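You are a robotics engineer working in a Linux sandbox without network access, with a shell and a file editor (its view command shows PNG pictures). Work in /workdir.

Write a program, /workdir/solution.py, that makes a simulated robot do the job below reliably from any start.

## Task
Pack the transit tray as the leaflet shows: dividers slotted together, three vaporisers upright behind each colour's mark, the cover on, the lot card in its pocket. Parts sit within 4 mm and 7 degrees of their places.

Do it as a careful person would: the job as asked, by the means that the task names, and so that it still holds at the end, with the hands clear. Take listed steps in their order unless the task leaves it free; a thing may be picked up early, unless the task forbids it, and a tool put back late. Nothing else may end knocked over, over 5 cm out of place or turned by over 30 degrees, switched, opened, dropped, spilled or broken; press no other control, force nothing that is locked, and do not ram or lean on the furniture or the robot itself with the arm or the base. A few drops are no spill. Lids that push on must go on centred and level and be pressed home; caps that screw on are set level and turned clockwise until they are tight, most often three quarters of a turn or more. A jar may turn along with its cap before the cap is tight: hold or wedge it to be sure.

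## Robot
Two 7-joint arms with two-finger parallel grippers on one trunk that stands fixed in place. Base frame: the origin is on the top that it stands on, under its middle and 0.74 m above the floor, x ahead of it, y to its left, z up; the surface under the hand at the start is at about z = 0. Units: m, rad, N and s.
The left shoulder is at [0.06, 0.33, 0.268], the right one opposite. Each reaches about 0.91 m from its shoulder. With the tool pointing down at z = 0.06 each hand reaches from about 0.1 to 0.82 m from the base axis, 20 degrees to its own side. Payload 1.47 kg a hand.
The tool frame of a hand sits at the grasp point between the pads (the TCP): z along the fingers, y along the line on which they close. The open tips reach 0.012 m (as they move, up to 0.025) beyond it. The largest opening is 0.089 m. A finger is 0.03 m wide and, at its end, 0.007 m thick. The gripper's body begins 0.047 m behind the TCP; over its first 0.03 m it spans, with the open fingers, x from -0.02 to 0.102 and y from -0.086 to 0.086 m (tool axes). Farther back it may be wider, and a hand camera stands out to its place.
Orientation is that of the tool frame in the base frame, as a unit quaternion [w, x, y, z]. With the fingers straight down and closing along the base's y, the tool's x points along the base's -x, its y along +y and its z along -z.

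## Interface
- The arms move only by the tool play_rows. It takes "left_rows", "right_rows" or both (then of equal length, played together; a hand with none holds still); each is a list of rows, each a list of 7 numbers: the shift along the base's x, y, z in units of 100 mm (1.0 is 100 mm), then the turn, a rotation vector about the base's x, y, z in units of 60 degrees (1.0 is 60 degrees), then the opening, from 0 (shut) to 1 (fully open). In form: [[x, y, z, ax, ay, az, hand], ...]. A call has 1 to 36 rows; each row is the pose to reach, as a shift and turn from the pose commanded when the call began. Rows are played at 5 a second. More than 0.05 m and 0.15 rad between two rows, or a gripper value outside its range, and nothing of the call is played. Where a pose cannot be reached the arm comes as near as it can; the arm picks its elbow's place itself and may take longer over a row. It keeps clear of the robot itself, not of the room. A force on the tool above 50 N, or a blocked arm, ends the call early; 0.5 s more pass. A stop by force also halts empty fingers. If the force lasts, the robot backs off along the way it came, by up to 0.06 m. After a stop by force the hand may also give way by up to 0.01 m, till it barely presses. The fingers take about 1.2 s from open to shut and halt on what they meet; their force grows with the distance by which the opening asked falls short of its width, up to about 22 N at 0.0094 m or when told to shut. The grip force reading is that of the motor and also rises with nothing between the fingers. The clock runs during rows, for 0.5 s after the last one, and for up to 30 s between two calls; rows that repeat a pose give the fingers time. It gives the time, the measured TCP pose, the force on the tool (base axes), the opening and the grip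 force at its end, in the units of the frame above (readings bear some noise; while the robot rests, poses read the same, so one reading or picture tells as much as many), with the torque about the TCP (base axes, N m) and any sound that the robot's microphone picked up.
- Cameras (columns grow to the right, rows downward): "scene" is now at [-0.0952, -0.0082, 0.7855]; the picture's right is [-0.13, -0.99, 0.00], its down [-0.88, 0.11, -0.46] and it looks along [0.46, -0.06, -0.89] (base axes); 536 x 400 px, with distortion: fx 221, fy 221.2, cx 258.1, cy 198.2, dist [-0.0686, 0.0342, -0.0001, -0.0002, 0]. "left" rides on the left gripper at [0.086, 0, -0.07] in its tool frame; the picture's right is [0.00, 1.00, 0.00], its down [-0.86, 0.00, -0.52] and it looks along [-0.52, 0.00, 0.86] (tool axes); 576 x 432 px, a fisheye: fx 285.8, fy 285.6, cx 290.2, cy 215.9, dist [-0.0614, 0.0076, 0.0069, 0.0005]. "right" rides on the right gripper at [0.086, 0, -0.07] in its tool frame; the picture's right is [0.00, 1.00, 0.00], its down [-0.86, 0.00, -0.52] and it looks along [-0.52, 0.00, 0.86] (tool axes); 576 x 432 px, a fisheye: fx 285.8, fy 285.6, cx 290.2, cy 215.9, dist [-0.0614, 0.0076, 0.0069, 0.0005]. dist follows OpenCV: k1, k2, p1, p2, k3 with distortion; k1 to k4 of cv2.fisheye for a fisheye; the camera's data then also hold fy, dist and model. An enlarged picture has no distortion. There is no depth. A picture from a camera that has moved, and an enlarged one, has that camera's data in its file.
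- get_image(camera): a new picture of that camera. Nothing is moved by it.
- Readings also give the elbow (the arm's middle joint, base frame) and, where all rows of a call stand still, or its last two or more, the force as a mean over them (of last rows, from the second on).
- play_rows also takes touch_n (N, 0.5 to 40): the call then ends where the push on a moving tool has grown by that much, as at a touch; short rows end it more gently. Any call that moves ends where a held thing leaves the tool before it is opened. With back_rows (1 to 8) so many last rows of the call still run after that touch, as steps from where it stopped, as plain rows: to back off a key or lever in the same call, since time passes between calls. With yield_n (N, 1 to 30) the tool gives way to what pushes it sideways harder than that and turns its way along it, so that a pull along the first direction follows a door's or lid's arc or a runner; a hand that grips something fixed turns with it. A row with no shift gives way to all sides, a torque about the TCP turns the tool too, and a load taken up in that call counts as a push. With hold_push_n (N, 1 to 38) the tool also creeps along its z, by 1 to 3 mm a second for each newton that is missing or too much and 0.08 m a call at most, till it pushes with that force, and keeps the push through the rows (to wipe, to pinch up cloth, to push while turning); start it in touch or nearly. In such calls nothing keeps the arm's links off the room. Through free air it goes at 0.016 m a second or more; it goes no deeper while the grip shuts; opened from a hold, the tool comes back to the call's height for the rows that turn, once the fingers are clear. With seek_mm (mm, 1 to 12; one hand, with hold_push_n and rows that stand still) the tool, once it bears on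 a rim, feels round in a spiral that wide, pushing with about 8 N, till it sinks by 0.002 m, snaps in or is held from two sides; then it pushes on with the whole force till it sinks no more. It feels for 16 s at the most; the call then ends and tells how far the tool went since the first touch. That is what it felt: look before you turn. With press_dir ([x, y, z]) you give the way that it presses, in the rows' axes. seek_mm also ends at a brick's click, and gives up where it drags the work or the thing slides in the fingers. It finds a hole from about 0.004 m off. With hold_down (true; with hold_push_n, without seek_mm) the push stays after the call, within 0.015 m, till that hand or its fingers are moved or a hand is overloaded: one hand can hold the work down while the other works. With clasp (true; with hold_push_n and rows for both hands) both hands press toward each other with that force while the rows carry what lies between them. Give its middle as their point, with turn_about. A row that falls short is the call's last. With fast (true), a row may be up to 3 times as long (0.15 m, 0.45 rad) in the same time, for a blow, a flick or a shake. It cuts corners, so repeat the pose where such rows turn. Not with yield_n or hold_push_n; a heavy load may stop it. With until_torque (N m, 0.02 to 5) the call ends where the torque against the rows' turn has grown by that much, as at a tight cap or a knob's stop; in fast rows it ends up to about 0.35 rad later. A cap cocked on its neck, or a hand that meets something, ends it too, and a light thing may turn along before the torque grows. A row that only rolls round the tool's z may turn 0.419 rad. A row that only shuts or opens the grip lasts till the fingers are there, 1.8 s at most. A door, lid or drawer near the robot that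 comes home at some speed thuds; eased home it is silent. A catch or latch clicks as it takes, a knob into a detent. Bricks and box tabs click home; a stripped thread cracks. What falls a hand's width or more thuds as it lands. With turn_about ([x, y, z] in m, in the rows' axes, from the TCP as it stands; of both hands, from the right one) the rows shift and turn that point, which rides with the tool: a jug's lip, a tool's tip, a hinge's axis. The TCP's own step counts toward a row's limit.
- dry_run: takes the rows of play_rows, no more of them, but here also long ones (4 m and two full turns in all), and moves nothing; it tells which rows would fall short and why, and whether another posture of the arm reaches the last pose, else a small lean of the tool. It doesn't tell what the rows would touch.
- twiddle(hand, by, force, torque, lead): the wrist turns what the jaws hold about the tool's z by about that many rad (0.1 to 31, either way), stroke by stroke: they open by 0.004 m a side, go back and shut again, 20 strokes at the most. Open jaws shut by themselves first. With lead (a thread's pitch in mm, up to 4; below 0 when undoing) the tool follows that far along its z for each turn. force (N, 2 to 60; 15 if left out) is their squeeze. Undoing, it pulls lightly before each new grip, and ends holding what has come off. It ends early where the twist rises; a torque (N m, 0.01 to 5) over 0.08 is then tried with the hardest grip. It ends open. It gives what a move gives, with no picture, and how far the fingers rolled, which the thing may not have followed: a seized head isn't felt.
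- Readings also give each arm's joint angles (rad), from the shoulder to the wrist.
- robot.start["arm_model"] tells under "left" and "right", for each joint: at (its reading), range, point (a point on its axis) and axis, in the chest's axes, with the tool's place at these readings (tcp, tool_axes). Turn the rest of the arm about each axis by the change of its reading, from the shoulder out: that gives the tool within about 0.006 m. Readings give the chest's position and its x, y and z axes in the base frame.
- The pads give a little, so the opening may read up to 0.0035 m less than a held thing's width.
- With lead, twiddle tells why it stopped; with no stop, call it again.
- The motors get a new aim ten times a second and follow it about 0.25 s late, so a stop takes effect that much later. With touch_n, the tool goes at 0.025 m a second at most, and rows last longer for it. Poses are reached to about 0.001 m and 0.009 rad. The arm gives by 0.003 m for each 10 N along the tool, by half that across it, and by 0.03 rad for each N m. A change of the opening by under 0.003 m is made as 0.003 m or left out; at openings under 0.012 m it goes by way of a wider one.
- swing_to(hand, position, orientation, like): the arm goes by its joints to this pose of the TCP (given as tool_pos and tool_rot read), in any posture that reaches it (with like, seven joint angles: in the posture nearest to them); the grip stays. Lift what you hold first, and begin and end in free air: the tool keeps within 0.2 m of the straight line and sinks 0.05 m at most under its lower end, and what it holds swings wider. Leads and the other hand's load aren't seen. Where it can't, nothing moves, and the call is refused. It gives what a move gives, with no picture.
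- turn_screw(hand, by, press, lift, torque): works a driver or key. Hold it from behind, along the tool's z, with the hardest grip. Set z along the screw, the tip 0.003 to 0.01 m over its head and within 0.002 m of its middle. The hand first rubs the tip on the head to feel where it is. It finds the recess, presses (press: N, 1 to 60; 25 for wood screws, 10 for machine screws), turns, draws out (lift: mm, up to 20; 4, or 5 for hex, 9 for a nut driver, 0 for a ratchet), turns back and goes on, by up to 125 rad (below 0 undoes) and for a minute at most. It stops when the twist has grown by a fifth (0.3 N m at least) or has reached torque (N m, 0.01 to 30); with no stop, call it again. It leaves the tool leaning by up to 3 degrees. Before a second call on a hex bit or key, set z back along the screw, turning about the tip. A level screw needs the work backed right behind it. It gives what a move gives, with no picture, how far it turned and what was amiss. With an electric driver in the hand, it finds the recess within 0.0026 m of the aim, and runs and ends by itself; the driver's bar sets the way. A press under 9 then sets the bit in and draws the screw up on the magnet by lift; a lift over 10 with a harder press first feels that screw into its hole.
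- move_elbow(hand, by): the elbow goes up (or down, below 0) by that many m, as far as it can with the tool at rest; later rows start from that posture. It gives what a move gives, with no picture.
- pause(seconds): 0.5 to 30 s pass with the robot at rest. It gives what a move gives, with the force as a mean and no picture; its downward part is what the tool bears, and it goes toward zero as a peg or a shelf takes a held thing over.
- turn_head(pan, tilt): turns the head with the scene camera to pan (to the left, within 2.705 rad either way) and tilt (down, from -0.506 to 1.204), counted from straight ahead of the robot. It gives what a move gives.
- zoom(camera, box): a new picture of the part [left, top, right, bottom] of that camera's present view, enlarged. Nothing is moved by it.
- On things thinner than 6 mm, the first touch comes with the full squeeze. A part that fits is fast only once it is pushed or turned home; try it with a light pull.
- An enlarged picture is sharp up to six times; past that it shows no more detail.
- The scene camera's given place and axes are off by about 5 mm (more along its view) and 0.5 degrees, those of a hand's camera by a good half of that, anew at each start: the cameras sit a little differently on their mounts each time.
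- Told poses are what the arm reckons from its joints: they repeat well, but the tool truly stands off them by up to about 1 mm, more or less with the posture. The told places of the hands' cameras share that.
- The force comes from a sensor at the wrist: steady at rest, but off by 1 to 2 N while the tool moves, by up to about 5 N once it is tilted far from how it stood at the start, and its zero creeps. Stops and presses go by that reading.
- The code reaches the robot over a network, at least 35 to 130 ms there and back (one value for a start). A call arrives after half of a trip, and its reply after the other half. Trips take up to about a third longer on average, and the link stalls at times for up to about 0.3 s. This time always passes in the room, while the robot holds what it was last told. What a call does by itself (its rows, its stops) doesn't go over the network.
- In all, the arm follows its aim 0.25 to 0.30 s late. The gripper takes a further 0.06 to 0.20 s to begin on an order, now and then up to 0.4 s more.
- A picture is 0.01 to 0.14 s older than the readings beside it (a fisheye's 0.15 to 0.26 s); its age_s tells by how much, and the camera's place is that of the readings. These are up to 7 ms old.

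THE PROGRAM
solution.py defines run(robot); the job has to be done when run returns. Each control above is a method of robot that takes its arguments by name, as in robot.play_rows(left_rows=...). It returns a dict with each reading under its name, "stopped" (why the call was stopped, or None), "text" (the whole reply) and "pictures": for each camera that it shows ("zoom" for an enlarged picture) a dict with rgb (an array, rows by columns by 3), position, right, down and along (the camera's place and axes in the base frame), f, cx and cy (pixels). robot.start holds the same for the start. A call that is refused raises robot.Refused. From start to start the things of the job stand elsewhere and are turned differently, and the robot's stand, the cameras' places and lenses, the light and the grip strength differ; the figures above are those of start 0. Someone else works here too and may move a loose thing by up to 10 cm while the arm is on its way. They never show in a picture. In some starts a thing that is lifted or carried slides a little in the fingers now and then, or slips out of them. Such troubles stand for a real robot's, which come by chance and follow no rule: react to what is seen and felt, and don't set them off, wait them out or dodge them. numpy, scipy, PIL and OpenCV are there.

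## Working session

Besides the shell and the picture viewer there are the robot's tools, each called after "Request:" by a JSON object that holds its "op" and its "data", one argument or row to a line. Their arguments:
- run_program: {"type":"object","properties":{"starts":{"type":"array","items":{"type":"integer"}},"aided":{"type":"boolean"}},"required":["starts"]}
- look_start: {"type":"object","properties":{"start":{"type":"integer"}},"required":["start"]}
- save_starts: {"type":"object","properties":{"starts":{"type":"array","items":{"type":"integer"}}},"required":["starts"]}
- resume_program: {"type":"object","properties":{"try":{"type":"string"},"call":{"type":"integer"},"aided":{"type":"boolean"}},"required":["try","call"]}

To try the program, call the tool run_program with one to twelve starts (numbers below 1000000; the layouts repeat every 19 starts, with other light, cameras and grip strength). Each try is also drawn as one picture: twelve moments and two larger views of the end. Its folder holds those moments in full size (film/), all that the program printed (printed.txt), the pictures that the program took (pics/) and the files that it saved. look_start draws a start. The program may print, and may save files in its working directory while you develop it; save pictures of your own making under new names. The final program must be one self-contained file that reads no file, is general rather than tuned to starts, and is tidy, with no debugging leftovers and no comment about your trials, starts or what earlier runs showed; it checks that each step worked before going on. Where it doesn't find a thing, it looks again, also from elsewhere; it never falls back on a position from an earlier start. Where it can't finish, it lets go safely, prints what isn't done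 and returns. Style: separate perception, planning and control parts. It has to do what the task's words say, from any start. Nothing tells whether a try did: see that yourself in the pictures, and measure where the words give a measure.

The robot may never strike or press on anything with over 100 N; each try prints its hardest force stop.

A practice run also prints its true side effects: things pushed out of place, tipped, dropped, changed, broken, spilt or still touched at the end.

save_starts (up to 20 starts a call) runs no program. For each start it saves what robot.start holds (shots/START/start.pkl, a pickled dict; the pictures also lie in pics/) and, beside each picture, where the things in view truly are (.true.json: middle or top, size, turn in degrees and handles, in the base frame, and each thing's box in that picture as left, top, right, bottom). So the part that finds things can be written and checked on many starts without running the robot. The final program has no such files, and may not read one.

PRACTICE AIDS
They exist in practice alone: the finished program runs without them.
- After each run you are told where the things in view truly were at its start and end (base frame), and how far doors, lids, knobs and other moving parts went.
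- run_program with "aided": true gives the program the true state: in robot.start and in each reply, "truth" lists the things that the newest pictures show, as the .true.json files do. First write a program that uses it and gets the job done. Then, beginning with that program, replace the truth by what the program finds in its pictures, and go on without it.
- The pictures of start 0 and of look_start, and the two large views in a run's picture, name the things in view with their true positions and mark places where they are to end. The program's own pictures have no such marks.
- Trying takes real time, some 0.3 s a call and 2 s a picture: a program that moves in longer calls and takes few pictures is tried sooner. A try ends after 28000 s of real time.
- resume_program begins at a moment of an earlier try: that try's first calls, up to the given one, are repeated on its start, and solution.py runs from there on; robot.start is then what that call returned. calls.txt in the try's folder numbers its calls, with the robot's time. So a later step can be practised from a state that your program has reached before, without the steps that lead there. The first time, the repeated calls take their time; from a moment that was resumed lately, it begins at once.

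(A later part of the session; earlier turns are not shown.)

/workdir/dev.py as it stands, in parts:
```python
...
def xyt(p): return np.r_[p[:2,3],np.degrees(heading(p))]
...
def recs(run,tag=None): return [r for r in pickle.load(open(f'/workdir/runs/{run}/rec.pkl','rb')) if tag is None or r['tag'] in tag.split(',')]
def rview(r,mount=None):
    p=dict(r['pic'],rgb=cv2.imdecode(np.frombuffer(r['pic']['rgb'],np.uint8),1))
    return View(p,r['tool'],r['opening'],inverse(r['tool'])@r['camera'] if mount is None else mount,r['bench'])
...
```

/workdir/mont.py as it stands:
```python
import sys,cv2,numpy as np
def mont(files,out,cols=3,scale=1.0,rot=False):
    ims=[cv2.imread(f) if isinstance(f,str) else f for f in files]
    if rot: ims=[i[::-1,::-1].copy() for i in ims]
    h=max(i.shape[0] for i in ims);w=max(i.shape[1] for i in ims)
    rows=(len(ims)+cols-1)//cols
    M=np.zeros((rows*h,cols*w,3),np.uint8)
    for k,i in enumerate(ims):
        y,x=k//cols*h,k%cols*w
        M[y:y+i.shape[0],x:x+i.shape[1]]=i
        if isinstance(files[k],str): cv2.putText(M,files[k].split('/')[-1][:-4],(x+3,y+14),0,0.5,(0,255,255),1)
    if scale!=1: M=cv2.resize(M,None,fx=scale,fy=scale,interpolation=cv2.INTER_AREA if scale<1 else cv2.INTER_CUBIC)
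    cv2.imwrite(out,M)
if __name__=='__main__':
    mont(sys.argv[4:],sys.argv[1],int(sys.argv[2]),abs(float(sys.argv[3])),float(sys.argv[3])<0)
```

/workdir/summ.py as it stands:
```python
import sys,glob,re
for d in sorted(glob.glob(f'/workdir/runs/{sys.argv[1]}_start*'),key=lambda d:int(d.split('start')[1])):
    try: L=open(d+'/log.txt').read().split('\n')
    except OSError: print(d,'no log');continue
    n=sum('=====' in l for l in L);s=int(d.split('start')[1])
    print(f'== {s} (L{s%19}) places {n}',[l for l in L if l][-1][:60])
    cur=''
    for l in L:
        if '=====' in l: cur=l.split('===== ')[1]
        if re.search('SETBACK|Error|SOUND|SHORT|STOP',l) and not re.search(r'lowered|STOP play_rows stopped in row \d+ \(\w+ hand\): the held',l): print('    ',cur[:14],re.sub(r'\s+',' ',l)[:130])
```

```bash
cd /workdir && python3 summ.py 015 | cut -c1-170 | head -90; ls runs/015_start47 | grep -E "o05[0-9]{2}_sight" 
```

```text
== 38 (L0) places 17 [ 627 1003.9] end; real 1761 s
     teal vaporiser [ 545 895.2] SOUND ['heard: thud']
     teal vaporiser [ 545 895.2] SETBACK the left arm was held up: stopped in row 20 (left hand): the held thing left the tool; the commanded pose is 
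     teal vaporiser [ 573 926.0] SETBACK it can't be found
     teal vaporiser [ 600 964.1] SETBACK it can't be found
     teal vaporiser [ 627 1003.9] SETBACK it can't be found
== 39 (L1) places 19 [ 802 1331.7] end; real 2277 s
     short divider [ 353 547.0] SETBACK it does not go in
== 41 (L3) places 5 [ 717 1064.8] end; real 2155 s
     short divider [ 265 399.8] toe STOP at [ 1.2 0.2 26.4 -0.1 3.1 0.2] F [-0.4 -0.1 0.8] T [ 6.5 -5.6 -0. ] w 2.3
     short divider [ 302 446.7] SETBACK it does not go in
     short divider [ 409 614.1] toe STOP at [ 0.9 -0.6 26.7 -0.3 3.3 0.1] F [0.2 0.5 1. ] T [ 4.9 -3.2 0. ] w 2.3
     short divider [ 446 661.0] SETBACK it does not go in
     short divider [ 630 932.4] SETBACK it does not go in
     short divider [ 663 978.0] SETBACK no arm can take it to its place
     short divider [ 690 1021.1] SETBACK no arm can take it to its place
     short divider [ 717 1064.8] SETBACK no arm can take it to its place
== 42 (L4) places 19 [ 725 1219.6] end; real 2081 s
     short divider [ 267 421.2] SETBACK it does not go in
     lot card [ 721 1215.0] SHORT right hand out of reach, approached as far as the arm can: row 4 (row 4: joint 1, 6 at its end (1 is at the sh
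     lot card [ 721 1215.0] SETBACK the right arm was held up: None
     lot card [ 722 1216.2] SHORT right hand out of reach, approached as far as the arm can: row 2 (row 2: joint 1, 6 at its end (1 is at the sh
     lot card [ 722 1216.2] SETBACK the right arm was held up: None
     lot card [ 723 1217.2] SHORT right hand out of reach, approached as far as the arm can: row 2 (row 2: joint 1, 6 at its end (1 is at the sh
     lot card [ 723 1217.2] SETBACK the right arm was held up: None
     lot card [ 724 1218.3] SHORT right hand out of reach, approached as far as the arm can: row 2 (row 2: joint 1, 6 at its end (1 is at the sh
     lot card [ 724 1218.3] SETBACK the right arm was held up: None
     lot card [ 725 1219.6] SHORT right hand out of reach, approached as far as the arm can: row 2 (row 2: joint 1, 6 at its end (1 is at the sh
== 44 (L6) places 19 [ 850 1370.8] end; real 2364 s
     orange vaporis [ 426 686.4] SETBACK the right arm was held up: stopped in row 6 (right hand): the held thing left the tool; the commanded pose is
     orange vaporis [ 466 755.9] SETBACK the right arm was held up: stopped in row 6 (right hand): the held thing left the tool; the commanded pose is
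     cover [ 713 1182.4] SETBACK the fingers missed it
     lot card [ 768 1265.2] SETBACK no arm can take it to its place
     lot card [ 796 1298.0] SETBACK no arm can take it to its place
     lot card [ 823 1333.8] SETBACK no arm can take it to its place
     lot card [ 850 1370.8] SETBACK no arm can take it to its place
== 47 (L9) places 19 [ 865 1392.6] end; real 2579 s
     short divider [ 268 408.7] SETBACK it does not go in
     orange vaporis [ 579 887.7] SETBACK it does not go in
== 49 (L11) places 5 [ 333  549.8] end; real 1087 s
     short divider [ 241 387.5] SETBACK the left arm was held up: stopped in row 6 (left hand): the held thing left the tool; the commanded pose is n
     short divider [ 269 417.9] SETBACK no arm can take it to its place
     short divider [ 296 465.0] SETBACK no arm can take it to its place
     short divider [ 332 547.0] SETBACK the fingers met something above it
== 51 (L13) places 4 [ 934 1390.9] end; real 2750 s
     short divider [ 256 374.3] SETBACK it does not go in
     short divider [ 488 712.3] SETBACK it does not go in
     short divider [ 635 930.0] SETBACK it does not go in
     short divider [ 780 1151.2] heel STOP at [ 0.5 -0.5 15.5 0.1 1.4 -0.1] F [-1.7 -0.3 2.8] T [ 1.6 27. -1. ] w 2.5
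     short divider [ 781 1152.3] SETBACK it does not go in
     short divider [ 928 1372.9] SETBACK it does not go in
== 52 (L14) places 19 [ 799 1313.8] end; real 2357 s
     short divider [ 288 439.5] SETBACK it does not go in
== 53 (L15) places 19 [1300 2053.6] end; real 3720 s
     short divider [ 258 392.0] SETBACK it does not go in
     short divider [ 405 615.6] SETBACK it does not go in
     short divider [ 552 840.8] SETBACK it does not go in
     short divider [ 796 1202.1] SETBACK it does not go in
== 54 (L16) places 19 [ 617 1015.4] end; real 1837 s
== 55 (L17) places 4 [ 426  653.6] end; real 1346 s
     short divider [ 326 495.5] toe STOP at [-0.4 0.1 25.2 -0.1 3.2 -0.1] F [-0. 0.3 0.4] T [-3.8 -1.6 0. ] w 2.4
     short divider [ 339 512.8] SETBACK it does not go in
     short divider [ 372 563.1] SETBACK no arm can take it to its place
     short divider [ 399 608.9] SETBACK no arm can take it to its place
     short divider [ 426 653.6] SETBACK no arm can take it to its place
o0520_sight103.jpg
o0528_sight105.jpg
o0536_sight107.jpg
o0544_sight109.jpg
o0552_sight111.jpg
o0560_sight113.jpg
o0568_sight115.jpg
o0576_sight117.jpg
```

```bash
cd /workdir && sed -n '/ 50[0-9] /,/ 60[0-9] /p' runs/015_start47/log.txt | cut -c1-200 | head -70
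```

```text
[ 503  802.4] confirm [ 0.8 -0.1 -0.5] q 0.94
[ 503  802.4] ===== orange vaporiser
[ 508  808.7] route left 0.0 cost 0.9 w 10.6 grasp [ 165.   141.2 -119.8] tilt 0 
[ 511  811.2] examine orange vaporiser [165.4 141.2  59.1] moved [ 0.4 -0.1 -1. ] q 0.92
[ 514  817.0] gripped 10.8 20.5 [-1.1 -0.3  0.1]
[ 518  822.6] sight hold [ 0.3 -0.4  0.1  0.1  0.  -0. ] q 0.92 tray [-4.2 -0.2  0. ] q 0.65
[ 520  823.9]   TRUTH orange vaporiser [ 0.5 -0.7  0.5] [0.038, 0.024, 0.109]
[ 522  830.4]   lowered STOP at [-0.4 -0.6 46.2  0.2 -0.2 -0. ] F [-0.1  0.4  0.3] T [-14.1  -0.2   1. ] w 10.8
[ 526  833.5] sight hold [ 0.1  0.2 -0.   0.1 -0.  -0. ] q 0.83 tray [1.  0.5 0. ] q 0.69
[ 528  834.7]   TRUTH orange vaporiser [ 0.3 -0.  -0.3] [0.038, 0.024, 0.109]
[ 530  838.6]   lowered STOP at [-0.2 -1.6 45.8 -0.1 -0.3 -0.1] F [-0.3  0.8  0.4] T [-9.6 -3.5  1. ] w 10.8
[ 534  841.6] sight hold [ 0.2  0.4 -0.   0.2 -0.  -0.1] q 0.67 tray [-0.4 -0.1 -0. ] q 0.61
[ 536  842.9]   TRUTH orange vaporiser [ 0.8 -0.   0.9] [0.038, 0.024, 0.109]
[ 538  846.5]   lowered STOP at [-0.7 -0.5 45.5  0.  -0.2 -0.1] F [-0.6  0.9  0.3] T [-17.7   3.3   1. ] w 10.8
[ 542  849.6] sight hold [ 0.   0.4 -0.   0.2 -0.  -0.1] q 0.61 tray [-0.3  0.2  0. ] q 0.70
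[ 544  850.8]   TRUTH orange vaporiser [1.7 1.1 0.5] [0.038, 0.024, 0.109]
[ 546  854.5]   lowered STOP at [-0.5 -0.8 45.5 -0.2 -0.2  0.4] F [-0.5  0.9  0.5] T [-15.4   1.7   1. ] w 10.8
[ 550  857.6] sight hold [ 0.   0.3 -0.   0.2 -0.  -0.1] q 0.60 tray [ 4.1  0.1 -0. ] q 0.69
[ 552  858.8]   TRUTH orange vaporiser [2.  0.8 0.3] [0.038, 0.024, 0.109]
[ 554  862.6]   lowered STOP at [ 0.6 -0.6 45.2 -0.1 -0.3  0.3] F [-0.7  0.8  0.5] T [-7.8 -8.3  1. ] w 10.8
[ 558  865.7] sight hold [ 0.   0.2 -0.   0.1 -0.  -0.1] q 0.59 tray [-0.2 -0.  -0. ] q 0.75
[ 560  867.0]   TRUTH orange vaporiser [3.1 0.9 0.6] [0.038, 0.024, 0.109]
[ 562  870.7]   lowered STOP at [-0.3 -0.4 44.6  0.1 -0.2  0.2] F [-1.3  0.5 -0. ] T [-6.1 -6.   1. ] w 10.8
[ 566  873.8] sight hold [-0.1 -0.2 -0.   0.  -0.  -0. ] q 0.52 tray [ 0.3 -0.1  0. ] q 0.72
[ 568  875.0]   TRUTH orange vaporiser [4.2 1.3 1. ] [0.038, 0.024, 0.109]
[ 570  878.6]   lowered STOP at [-0.9  0.1 46.3  0.2  0.   0.1] F [-0.5  0.8  0.9] T [-10.9  -1.7   1. ] w 10.8
[ 574  881.6] sight hold [-0.   0.2  0.   0.1  0.  -0. ] q 0.54 tray [-0.2 -0.1 -0. ] q 0.68
[ 576  882.9]   TRUTH orange vaporiser [3.6 0.6 0.7] [0.038, 0.024, 0.109]
[ 578  886.7]   lowered STOP at [-1.3  0.5 44.5  0.2  0.   0.1] F [-1.   0.8  0.4] T [-12.9   5.1  -0. ] w 10.8
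[ 579  887.7] SETBACK it does not go in
[ 612  935.6] survey 8 tray [225.1 -77.1 -98.8] l(452,-70) c(400,-308) o(115,-17) o(167,150) w(372,131) w(298,79) w(254,177) t(217,118) t(262,291) t(202,242)
[ 617  958.5] route left 0.0 cost 1.5 w 10.6 grasp [ 164.   144.3 -119.8] tilt 14 
[ 620  961.4] examine orange vaporiser [168.3 149.2  58.8] moved [ 1.3 -0.4 -1.4] q 0.93
[ 623  967.2] gripped 10.8 21.2 [-0.8 -0.4 -0.5]
[ 627  973.0] sight hold [-0.1  0.1  0.   0.2  0.  -0.2] q 0.62 tray [-0.  -0.1  0.1] q 0.66
[ 629  974.2]   TRUTH orange vaporiser [-0.9 -0.3  0.3] [0.038, 0.024, 0.109]
[ 631  984.5]   lowered  at [-0.6 -0.2 -0.2  0.2 -0.1 -0.3] F [1.1 1.7 4.3] T [ -7.1 -13.2  -1. ] w 10.8
[ 635  988.6] confirm [ 1.  -0.1 -0.4] q 0.94
[ 635  988.6] ===== orange vaporiser
[ 641  999.8] route right 0.0 cost 3.4 w 10.6 grasp [116.9 -22.5 107.8] tilt 14 
[ 644 1002.6] examine orange vaporiser [115.4 -17.2 -76.3] moved [ 0.4 -0.5 -4.1] q 0.94
[ 647 1008.5] gripped 10.8 21.1 [ 0.   0.2 -0.5]
[ 651 1013.5] sight hold [-0.2 -0.   0.   0.1  0.   0.1] q 0.95 tray [ 0.2  1.3 -0.2] q 0.82
[ 653 1014.8]   TRUTH orange vaporiser [-0.3  0.2  0.4] [0.038, 0.024, 0.109]
[ 655 1025.0]   lowered  at [-1.1  0.4  0.1 -0.1  0.   0.3] F [ 0.9 -0.4  4. ] T [ -4.4 -16.9   2. ] w 10.8
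[ 659 1028.8] confirm [-0.5  0.1  0. ] q 0.95
[ 659 1028.8] ===== white vaporiser
[ 664 1036.9] route right 0.0 cost 0.0 w 10.6 grasp [297.9  79.2  95.8] tilt 0 
[ 667 1039.4] examine white vaporiser [298.3  79.  -79.9] moved [ 0.4 -0.1  4.4] q 0.92
[ 670 1045.5] gripped 10.8 21.0 [0.1 0.2 0.1]
[ 674 1051.1] sight hold [-0.6  0.3 -0.1  0.2  0.  -0.1] q 0.69 tray [ 0.1 -0.   0.1] q 0.87
[ 676 1052.4]   TRUTH white vaporiser [-1.   0.   0.2] [0.038, 0.024, 0.109]
[ 678 1062.7]   lowered STOP at [0.2 0.3 0.8 0.1 0.2 0. ] F [-0.1  0.2  0.5] T [ 0.6 -4.   1. ] w 10.8
[ 682 1066.2] confirm [0.8 0.5 0.1] q 0.92
[ 682 1066.2] ===== white vaporiser
[ 687 1072.9] route right 0.0 cost 0.0 w 10.6 grasp [372.5 131.2  72.2] tilt 0 
[ 690 1075.4] examine white vaporiser [372.6 130.7  69.1] moved [ 0.1 -0.6 -3.1] q 0.91
[ 693 1081.4] gripped 10.8 20.8 [-0.1  0.2  0. ]
[ 697 1088.0] sight hold [ 0.5 -0.  -0.  -0.2 -0.  -0.1] q 0.87 tray [-0.1 -0.3 -0. ] q 0.83
[ 699 1089.3]   TRUTH white vaporiser [ 0.6 -0.2  0.1] [0.038, 0.024, 0.109]
[ 701 1099.5]   lowered  at [ 0.9 -0.2  0.5  0.1  0.1 -0.2] F [-0.8  0.8  4.6] T [ 2.6 15.6  1. ] w 10.8
[ 705 1103.6] confirm [-0.5  0.1 -0.2] q 0.88
[ 705 1103.6] ===== white vaporiser
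[ 710 1113.1] route right 0.0 cost 0.8 w 10.6 grasp [253.8 176.7 -84.2] tilt 0 
[ 713 1115.6] examine white vaporiser [253.9 177.  -85.3] moved [ 0.2  0.3 -1.1] q 0.93
[ 716 1121.4] gripped 10.8 20.6 [0.2 0.5 0.1]
[ 720 1131.8] sight hold [-0.2  0.1  0.1 -0.1 -0.  -0. ] q 0.94 tray [-0.2  0.5 -0. ] q 0.88
[ 722 1133.1]   TRUTH white vaporiser [0.5 0.9 1. ] [0.038, 0.024, 0.109]
[ 724 1143.4]   lowered  at [ 0.7 -0.4 -0.  -0.1 -0.  -0.3] F [-0.5  0.7  4. ] T [-0.4 15.1  1. ] w 10.8
[ 728 1147.4] confirm [-0.8  0.3 -0.3] q 0.94
```

```bash
cd /workdir && python3 mont.py v/m.jpg 3 0.9 runs/015_start47/o0520_sight103.jpg runs/015_start47/o0552_sight111.jpg runs/015_start47/o0576_sight117.jpg && python3 -c "
from PIL import Image;print(Image.open('/workdir/v/m.jpg').size)"
```

```text
(1555, 518)
```

View /workdir/v/m.jpg

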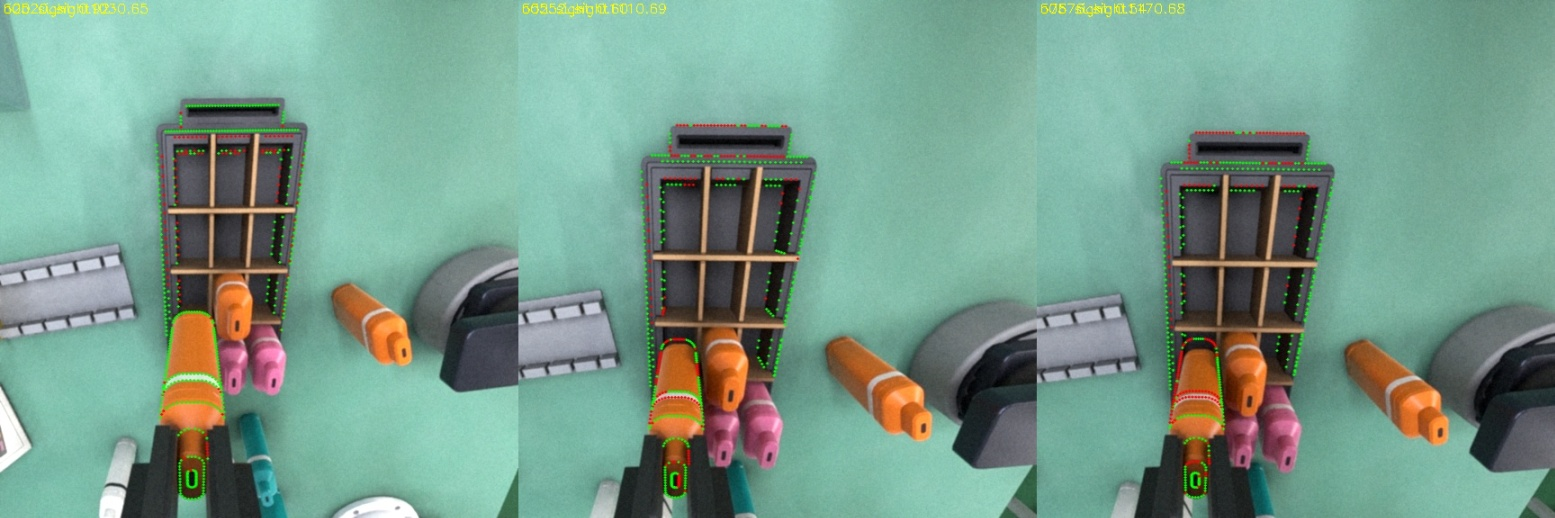

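```bash
cd /workdir && for d in runs/009_* runs/010_* runs/013_* runs/014_* runs/015_*; do [ -f $d/log.txt ] || continue; n=$(grep -c gripped $d/log.txt); echo "$d picks $n: $(awk '/=====/{c=$0} /gripped/{g=$0; k++} /STOP play_rows.*held thing/{sub(/.*===== /,"",c); match($0,/row [0-9]+/); print c, "pick", k, substr($0,RSTART,RLENGTH), substr(g,1,14), substr($0,1,14)}' $d/log.txt | tr '\n' ';')"; done
```

```text
runs/009_start0 picks 13: 
runs/009_start15 picks 19: 
runs/009_start4 picks 0: 
runs/010_start19 picks 22: long divider pick 1 row 5 [  66  108.3]  [  67  109.8] ;pink vaporiser pick 8 row 5 [ 340  651.3]  [ 341  653.1] ;
runs/010_start20 picks 3: long divider pick 2 row 5 [  90  142.3]  [  91  143.7] ;long divider pick 3 row 5 [ 130  210.4]  [ 131  211.9] ;
runs/010_start21 picks 15: long divider pick 2 row 5 [  90  148.3]  [  91  149.9] ;pink vaporiser pick 9 row 6 [ 284  493.5]  [ 285  495.2] ;
runs/010_start22 picks 17: 
runs/010_start23 picks 18: 
runs/010_start25 picks 8: 
runs/010_start26 picks 2: long divider pick 2 row 7 [  90  162.3]  [  92  166.5] ;
runs/010_start28 picks 18: 
runs/010_start30 picks 0: 
runs/010_start32 picks 0: 
runs/010_start33 picks 0: 
runs/010_start36 picks 3: short divider pick 3 row 13 [ 151  235.5]  [ 170  269.4] ;
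runs/013_start25 picks 7: 
runs/013_start32 picks 5: 
runs/014_start13 picks 0: 
runs/014_start14 picks 0: 
runs/015_start38 picks 17: teal vaporiser pick 17 row 20 [ 543  888.8]  [ 545  895.2] ;
runs/015_start39 picks 20: 
runs/015_start41 picks 7: 
runs/015_start42 picks 19: 
runs/015_start44 picks 21: orange vaporiser pick 9 row 6 [ 425  684.7]  [ 426  686.4] ;orange vaporiser pick 10 row 6 [ 465  754.3]  [ 466  755.9] ;
runs/015_start47 picks 21: 
runs/015_start49 picks 5: short divider pick 5 row 6 [ 240  385.7]  [ 241  387.5] ;
runs/015_start51 picks 8: 
runs/015_start52 picks 20: 
runs/015_start53 picks 23: 
runs/015_start54 picks 19: 
runs/015_start55 picks 4: 
```

```bash
cd /workdir && ls runs/015_start38 | head -80 | tr '\n' ' '; ls runs/015_start38/film; sed -n '/ 53[0-9] /,$p' runs/015_start38/log.txt | cut -c1-260
```

```text
calls.txt film film.png log.txt o0055_cal10.jpg o0055_cal11.jpg o0055_cal12.jpg o0055_cal13.jpg o0081_cal14.jpg o0081_cal15.jpg o0081_cal16.jpg o0081_cal17.jpg o0089_examine19.jpg o0098_sight21.jpg o0104_sight23.jpg o0118_confirm24.jpg o0126_examine26.jpg o0135_sight28.jpg o0141_sight30.jpg o0155_confirm31.jpg o0163_examine33.jpg o0172_sight35.jpg o0178_sight37.jpg o0192_confirm38.jpg o0200_examine40.jpg o0209_sight42.jpg o0215_sight44.jpg o0227_sight46.jpg o0241_confirm47.jpg o0249_examine49.jpg o0258_sight51.jpg o0264_sight53.jpg o0278_confirm54.jpg o0286_examine56.jpg o0295_sight58.jpg o0301_confirm59.jpg o0309_examine61.jpg o0319_sight63.jpg o0325_confirm64.jpg o0333_examine66.jpg o0342_sight68.jpg o0348_confirm69.jpg o0356_examine71.jpg o0365_sight73.jpg o0371_confirm74.jpg o0379_examine76.jpg o0388_sight78.jpg o0394_confirm79.jpg o0402_examine81.jpg o0411_sight83.jpg o0417_confirm84.jpg o0425_examine86.jpg o0434_sight88.jpg o0440_confirm89.jpg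 o0448_examine91.jpg o0457_sight93.jpg o0463_confirm94.jpg o0471_examine96.jpg o0480_sight98.jpg o0486_confirm99.jpg o0494_examine101.jpg o0503_sight103.jpg o0509_confirm104.jpg o0517_examine106.jpg o0526_sight108.jpg o0532_confirm109.jpg o0540_examine111.jpg pics printed.txt rec.pkl solution.py 00_0s.png
01_33s.png
02_88s.png
03_116s.png
04_166s.png
05_235s.png
06_331s.png
07_459s.png
08_643s.png
09_757s.png
10_887s.png
11_1004s.png
[ 532  873.1] confirm [-0.5 -0.2 -0.4] q 0.94
[ 532  873.1] ===== teal vaporiser
[ 537  879.8] route left 0.0 cost 2.5 w 10.6 grasp [177.7 243.1 -84.2] tilt 26 
[ 540  882.6] examine teal vaporiser [173.6 254.5 -85.8] moved [-3.   0.8 -1.6] q 0.93
[ 543  888.8] gripped 10.7 27.8 [-0.6 -0.5 -0.1]
[ 545  895.2] STOP play_rows stopped in row 20 (left hand): the held thing left the tool; the commanded pose is now the measured one
[ 545  895.2] SOUND ['heard: thud']
[ 545  895.2] SETBACK the left arm was held up: stopped in row 20 (left hand): the held thing left the tool; the commanded pose is now the measured one
[ 573  926.0] survey 8 tray [282.6 -64.1 -85.6] l(500,-55) c(280,-282)
[ 573  926.0] SETBACK it can't be found
[ 600  964.1] survey 8 tray [282.6 -64.1 -85.6] l(498,-58) c(280,-282)
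[ 600  964.1] SETBACK it can't be found
[ 627 1003.9] survey 8 tray [282.6 -64.1 -85.6] l(498,-58) c(280,-282)
[ 627 1003.9] SETBACK it can't be found
[ 627 1003.9] end; real 1761 s
```

```bash
cd /workdir && cat > t21.py <<'E'
from dev import *
run=sys.argv[1];call=int(sys.argv[2])
R=[r for r in recs(run,'survey') if r['call']==call]
print(len(R),sorted(set(r['call'] for r in recs(run,'survey'))))
fs=[]
for i,r in enumerate(R):
    v=rview(r);cv2.imwrite(f'v/s{i}.png',v.rgb[:,:,::-1]);fs.append(f'v/s{i}.png');print(i,xyt(v.tool))
os.system('python3 mont.py v/m.jpg 4 0.8 '+' '.join(fs))
E
python3 t21.py 015_start38 573
```

```text
8 [30, 573, 600, 627]
0 [400.3   59.9    0.06]
1 [251.1   59.7    0.08]
2 [270.6  279.6    0.06]
3 [400.   279.9    0.06]
4 [ 400.2  -419.9     0.15]
5 [ 269.6  -420.1     0.11]
6 [ 250.1  -159.9     0.14]
7 [ 400.2  -160.1     0.13]
```

View /workdir/v/m.jpg

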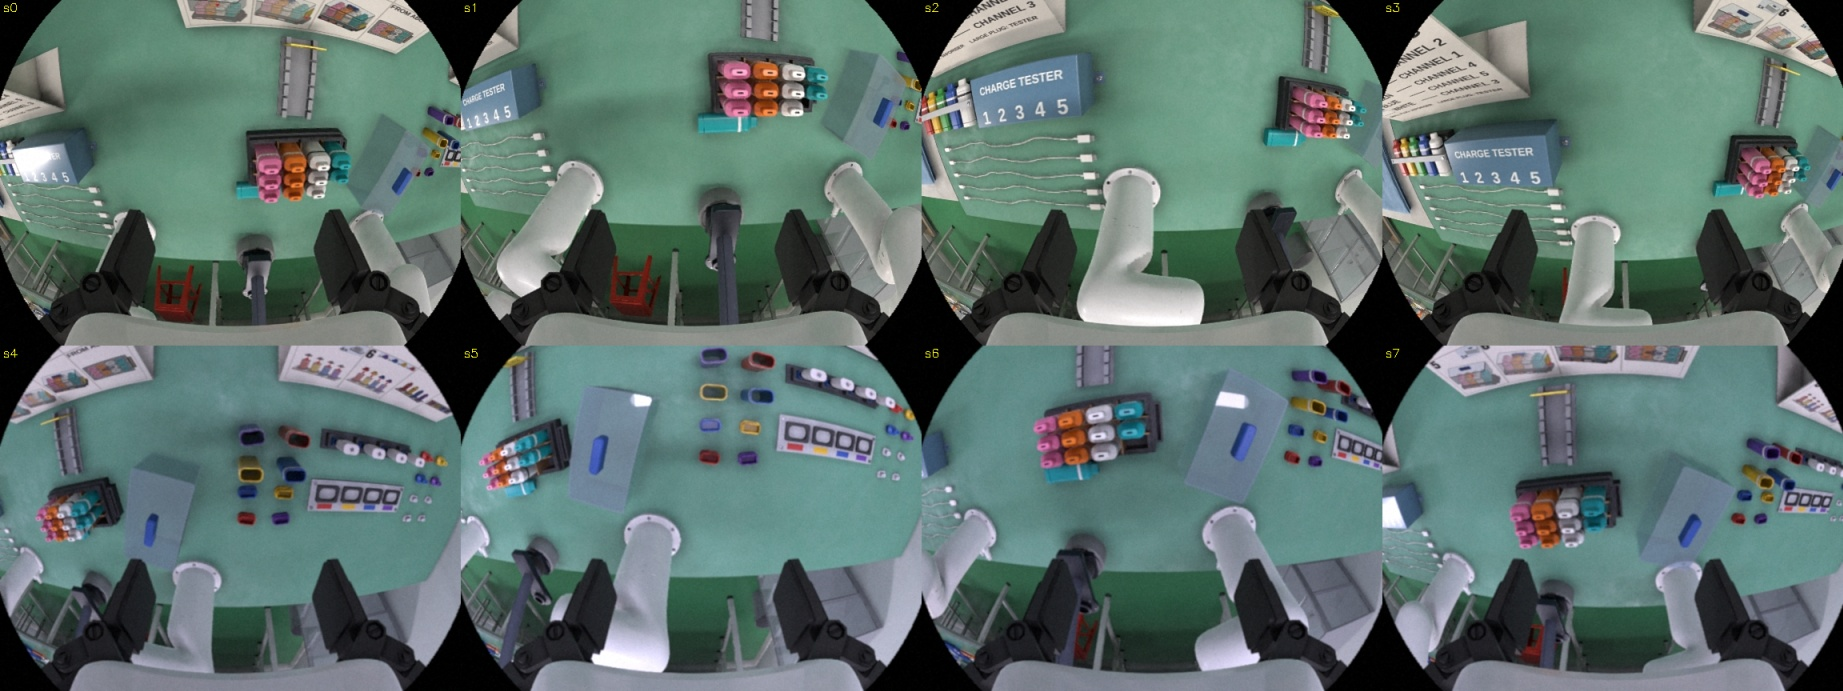

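```bash
cd /workdir && sed -n '/===== lot card/,$p' runs/015_start42/log.txt | cut -c1-420 | head -8; grep -h -E "refused|DRY|REFUSED" runs/015_start*/log.txt | cut -c1-200 | awk '{$1="";$2="";$3="";print}' | cut -c1-150 | sort | uniq -c | sort -rn | head -20; python3 - <<'E'
import pickle,numpy as np
np.set_printoptions(precision=2,suppress=True)
s=pickle.load(open('/workdir/shots/4/start.pkl','rb'))
print(np.array(s['arm_model']['right']['range']).T)
E
```

```text
[ 715 1205.0] ===== lot card
[ 720 1213.4] DRY ['right_rows'] right hand would fall short: row 3, 4 (row 3: joint 1, 6 at its end (1 is at the shoulder); short by 0.031 m and 0.0 rad; another posture of the arm reaches the last pose)
[ 720 1213.4] refused right 2.8 cost 0.9 w 2.4 grasp [448.5 -46.2 -88. ] tilt 0 right hand would fall short: row 3, 4 (row 3: joint 1, 6 at its end (1 is at the shoulder); short by 0.031 m and 0.0 rad; another posture of the arm reaches the last pose)
[ 721 1215.0] SHORT right hand out of reach, approached as far as the arm can: row 4 (row 4: joint 1, 6 at its end (1 is at the shoulder); short by 0.022 m and 0.0 rad)
[ 721 1215.0] SETBACK the right arm was held up: None
[ 722 1216.2] SHORT right hand out of reach, approached as far as the arm can: row 2 (row 2: joint 1, 6 at its end (1 is at the shoulder); short by 0.022 m and 0.0 rad)
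[ 722 1216.2] SETBACK the right arm was held up: None
[ 723 1217.2] SHORT right hand out of reach, approached as far as the arm can: row 2 (row 2: joint 1, 6 at its end (1 is at the shoulder); short by 0.02 m and 0.0 rad)
      1    right 2.8 cost 1.9 w 10.6 grasp [ 386.1 60.5 -119.8] tilt 14 right hand would fall short: row 2 (row 2: joint 1 at its end (1 is at the shoulder); 
      1    right 2.8 cost 0.8 w 10.6 grasp [226.2 -25.4 -84.2] tilt 0 right hand would fall short: row 1, 2 (row 1: joint 1 at its end (1 is at the shoulder);
      1    refused right 2.8 cost 0.9 w 2.4 grasp [448.5 -46.2 -88. ] tilt 0 right hand would fall short: row 3, 4 (row 3: joint 1, 6 at its end (1 is at the 
      1    ['right_rows'] right hand would fall short: row 2 (row 2: joint 1 at its end (1 is at the shoulder); short by 0.049 m and 0.0 rad; another posture 
      1    ['right_rows'] right hand would fall short: row 1, 2 (row 1: joint 1 at its end (1 is at the shoulder); short by 0.044 m and 0.0 rad; another postu
      1    DRY ['right_rows'] right hand would fall short: row 3, 4 (row 3: joint 1, 6 at its end (1 is at the shoulder); short by 0.031 m and 0.0 rad; anothe
[[-3.05 -2.02 -3.05 -0.05 -3.05 -1.66 -3.05]
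 [ 3.05  2.06  3.05  3.16  3.05  3.11  3.05]]
```

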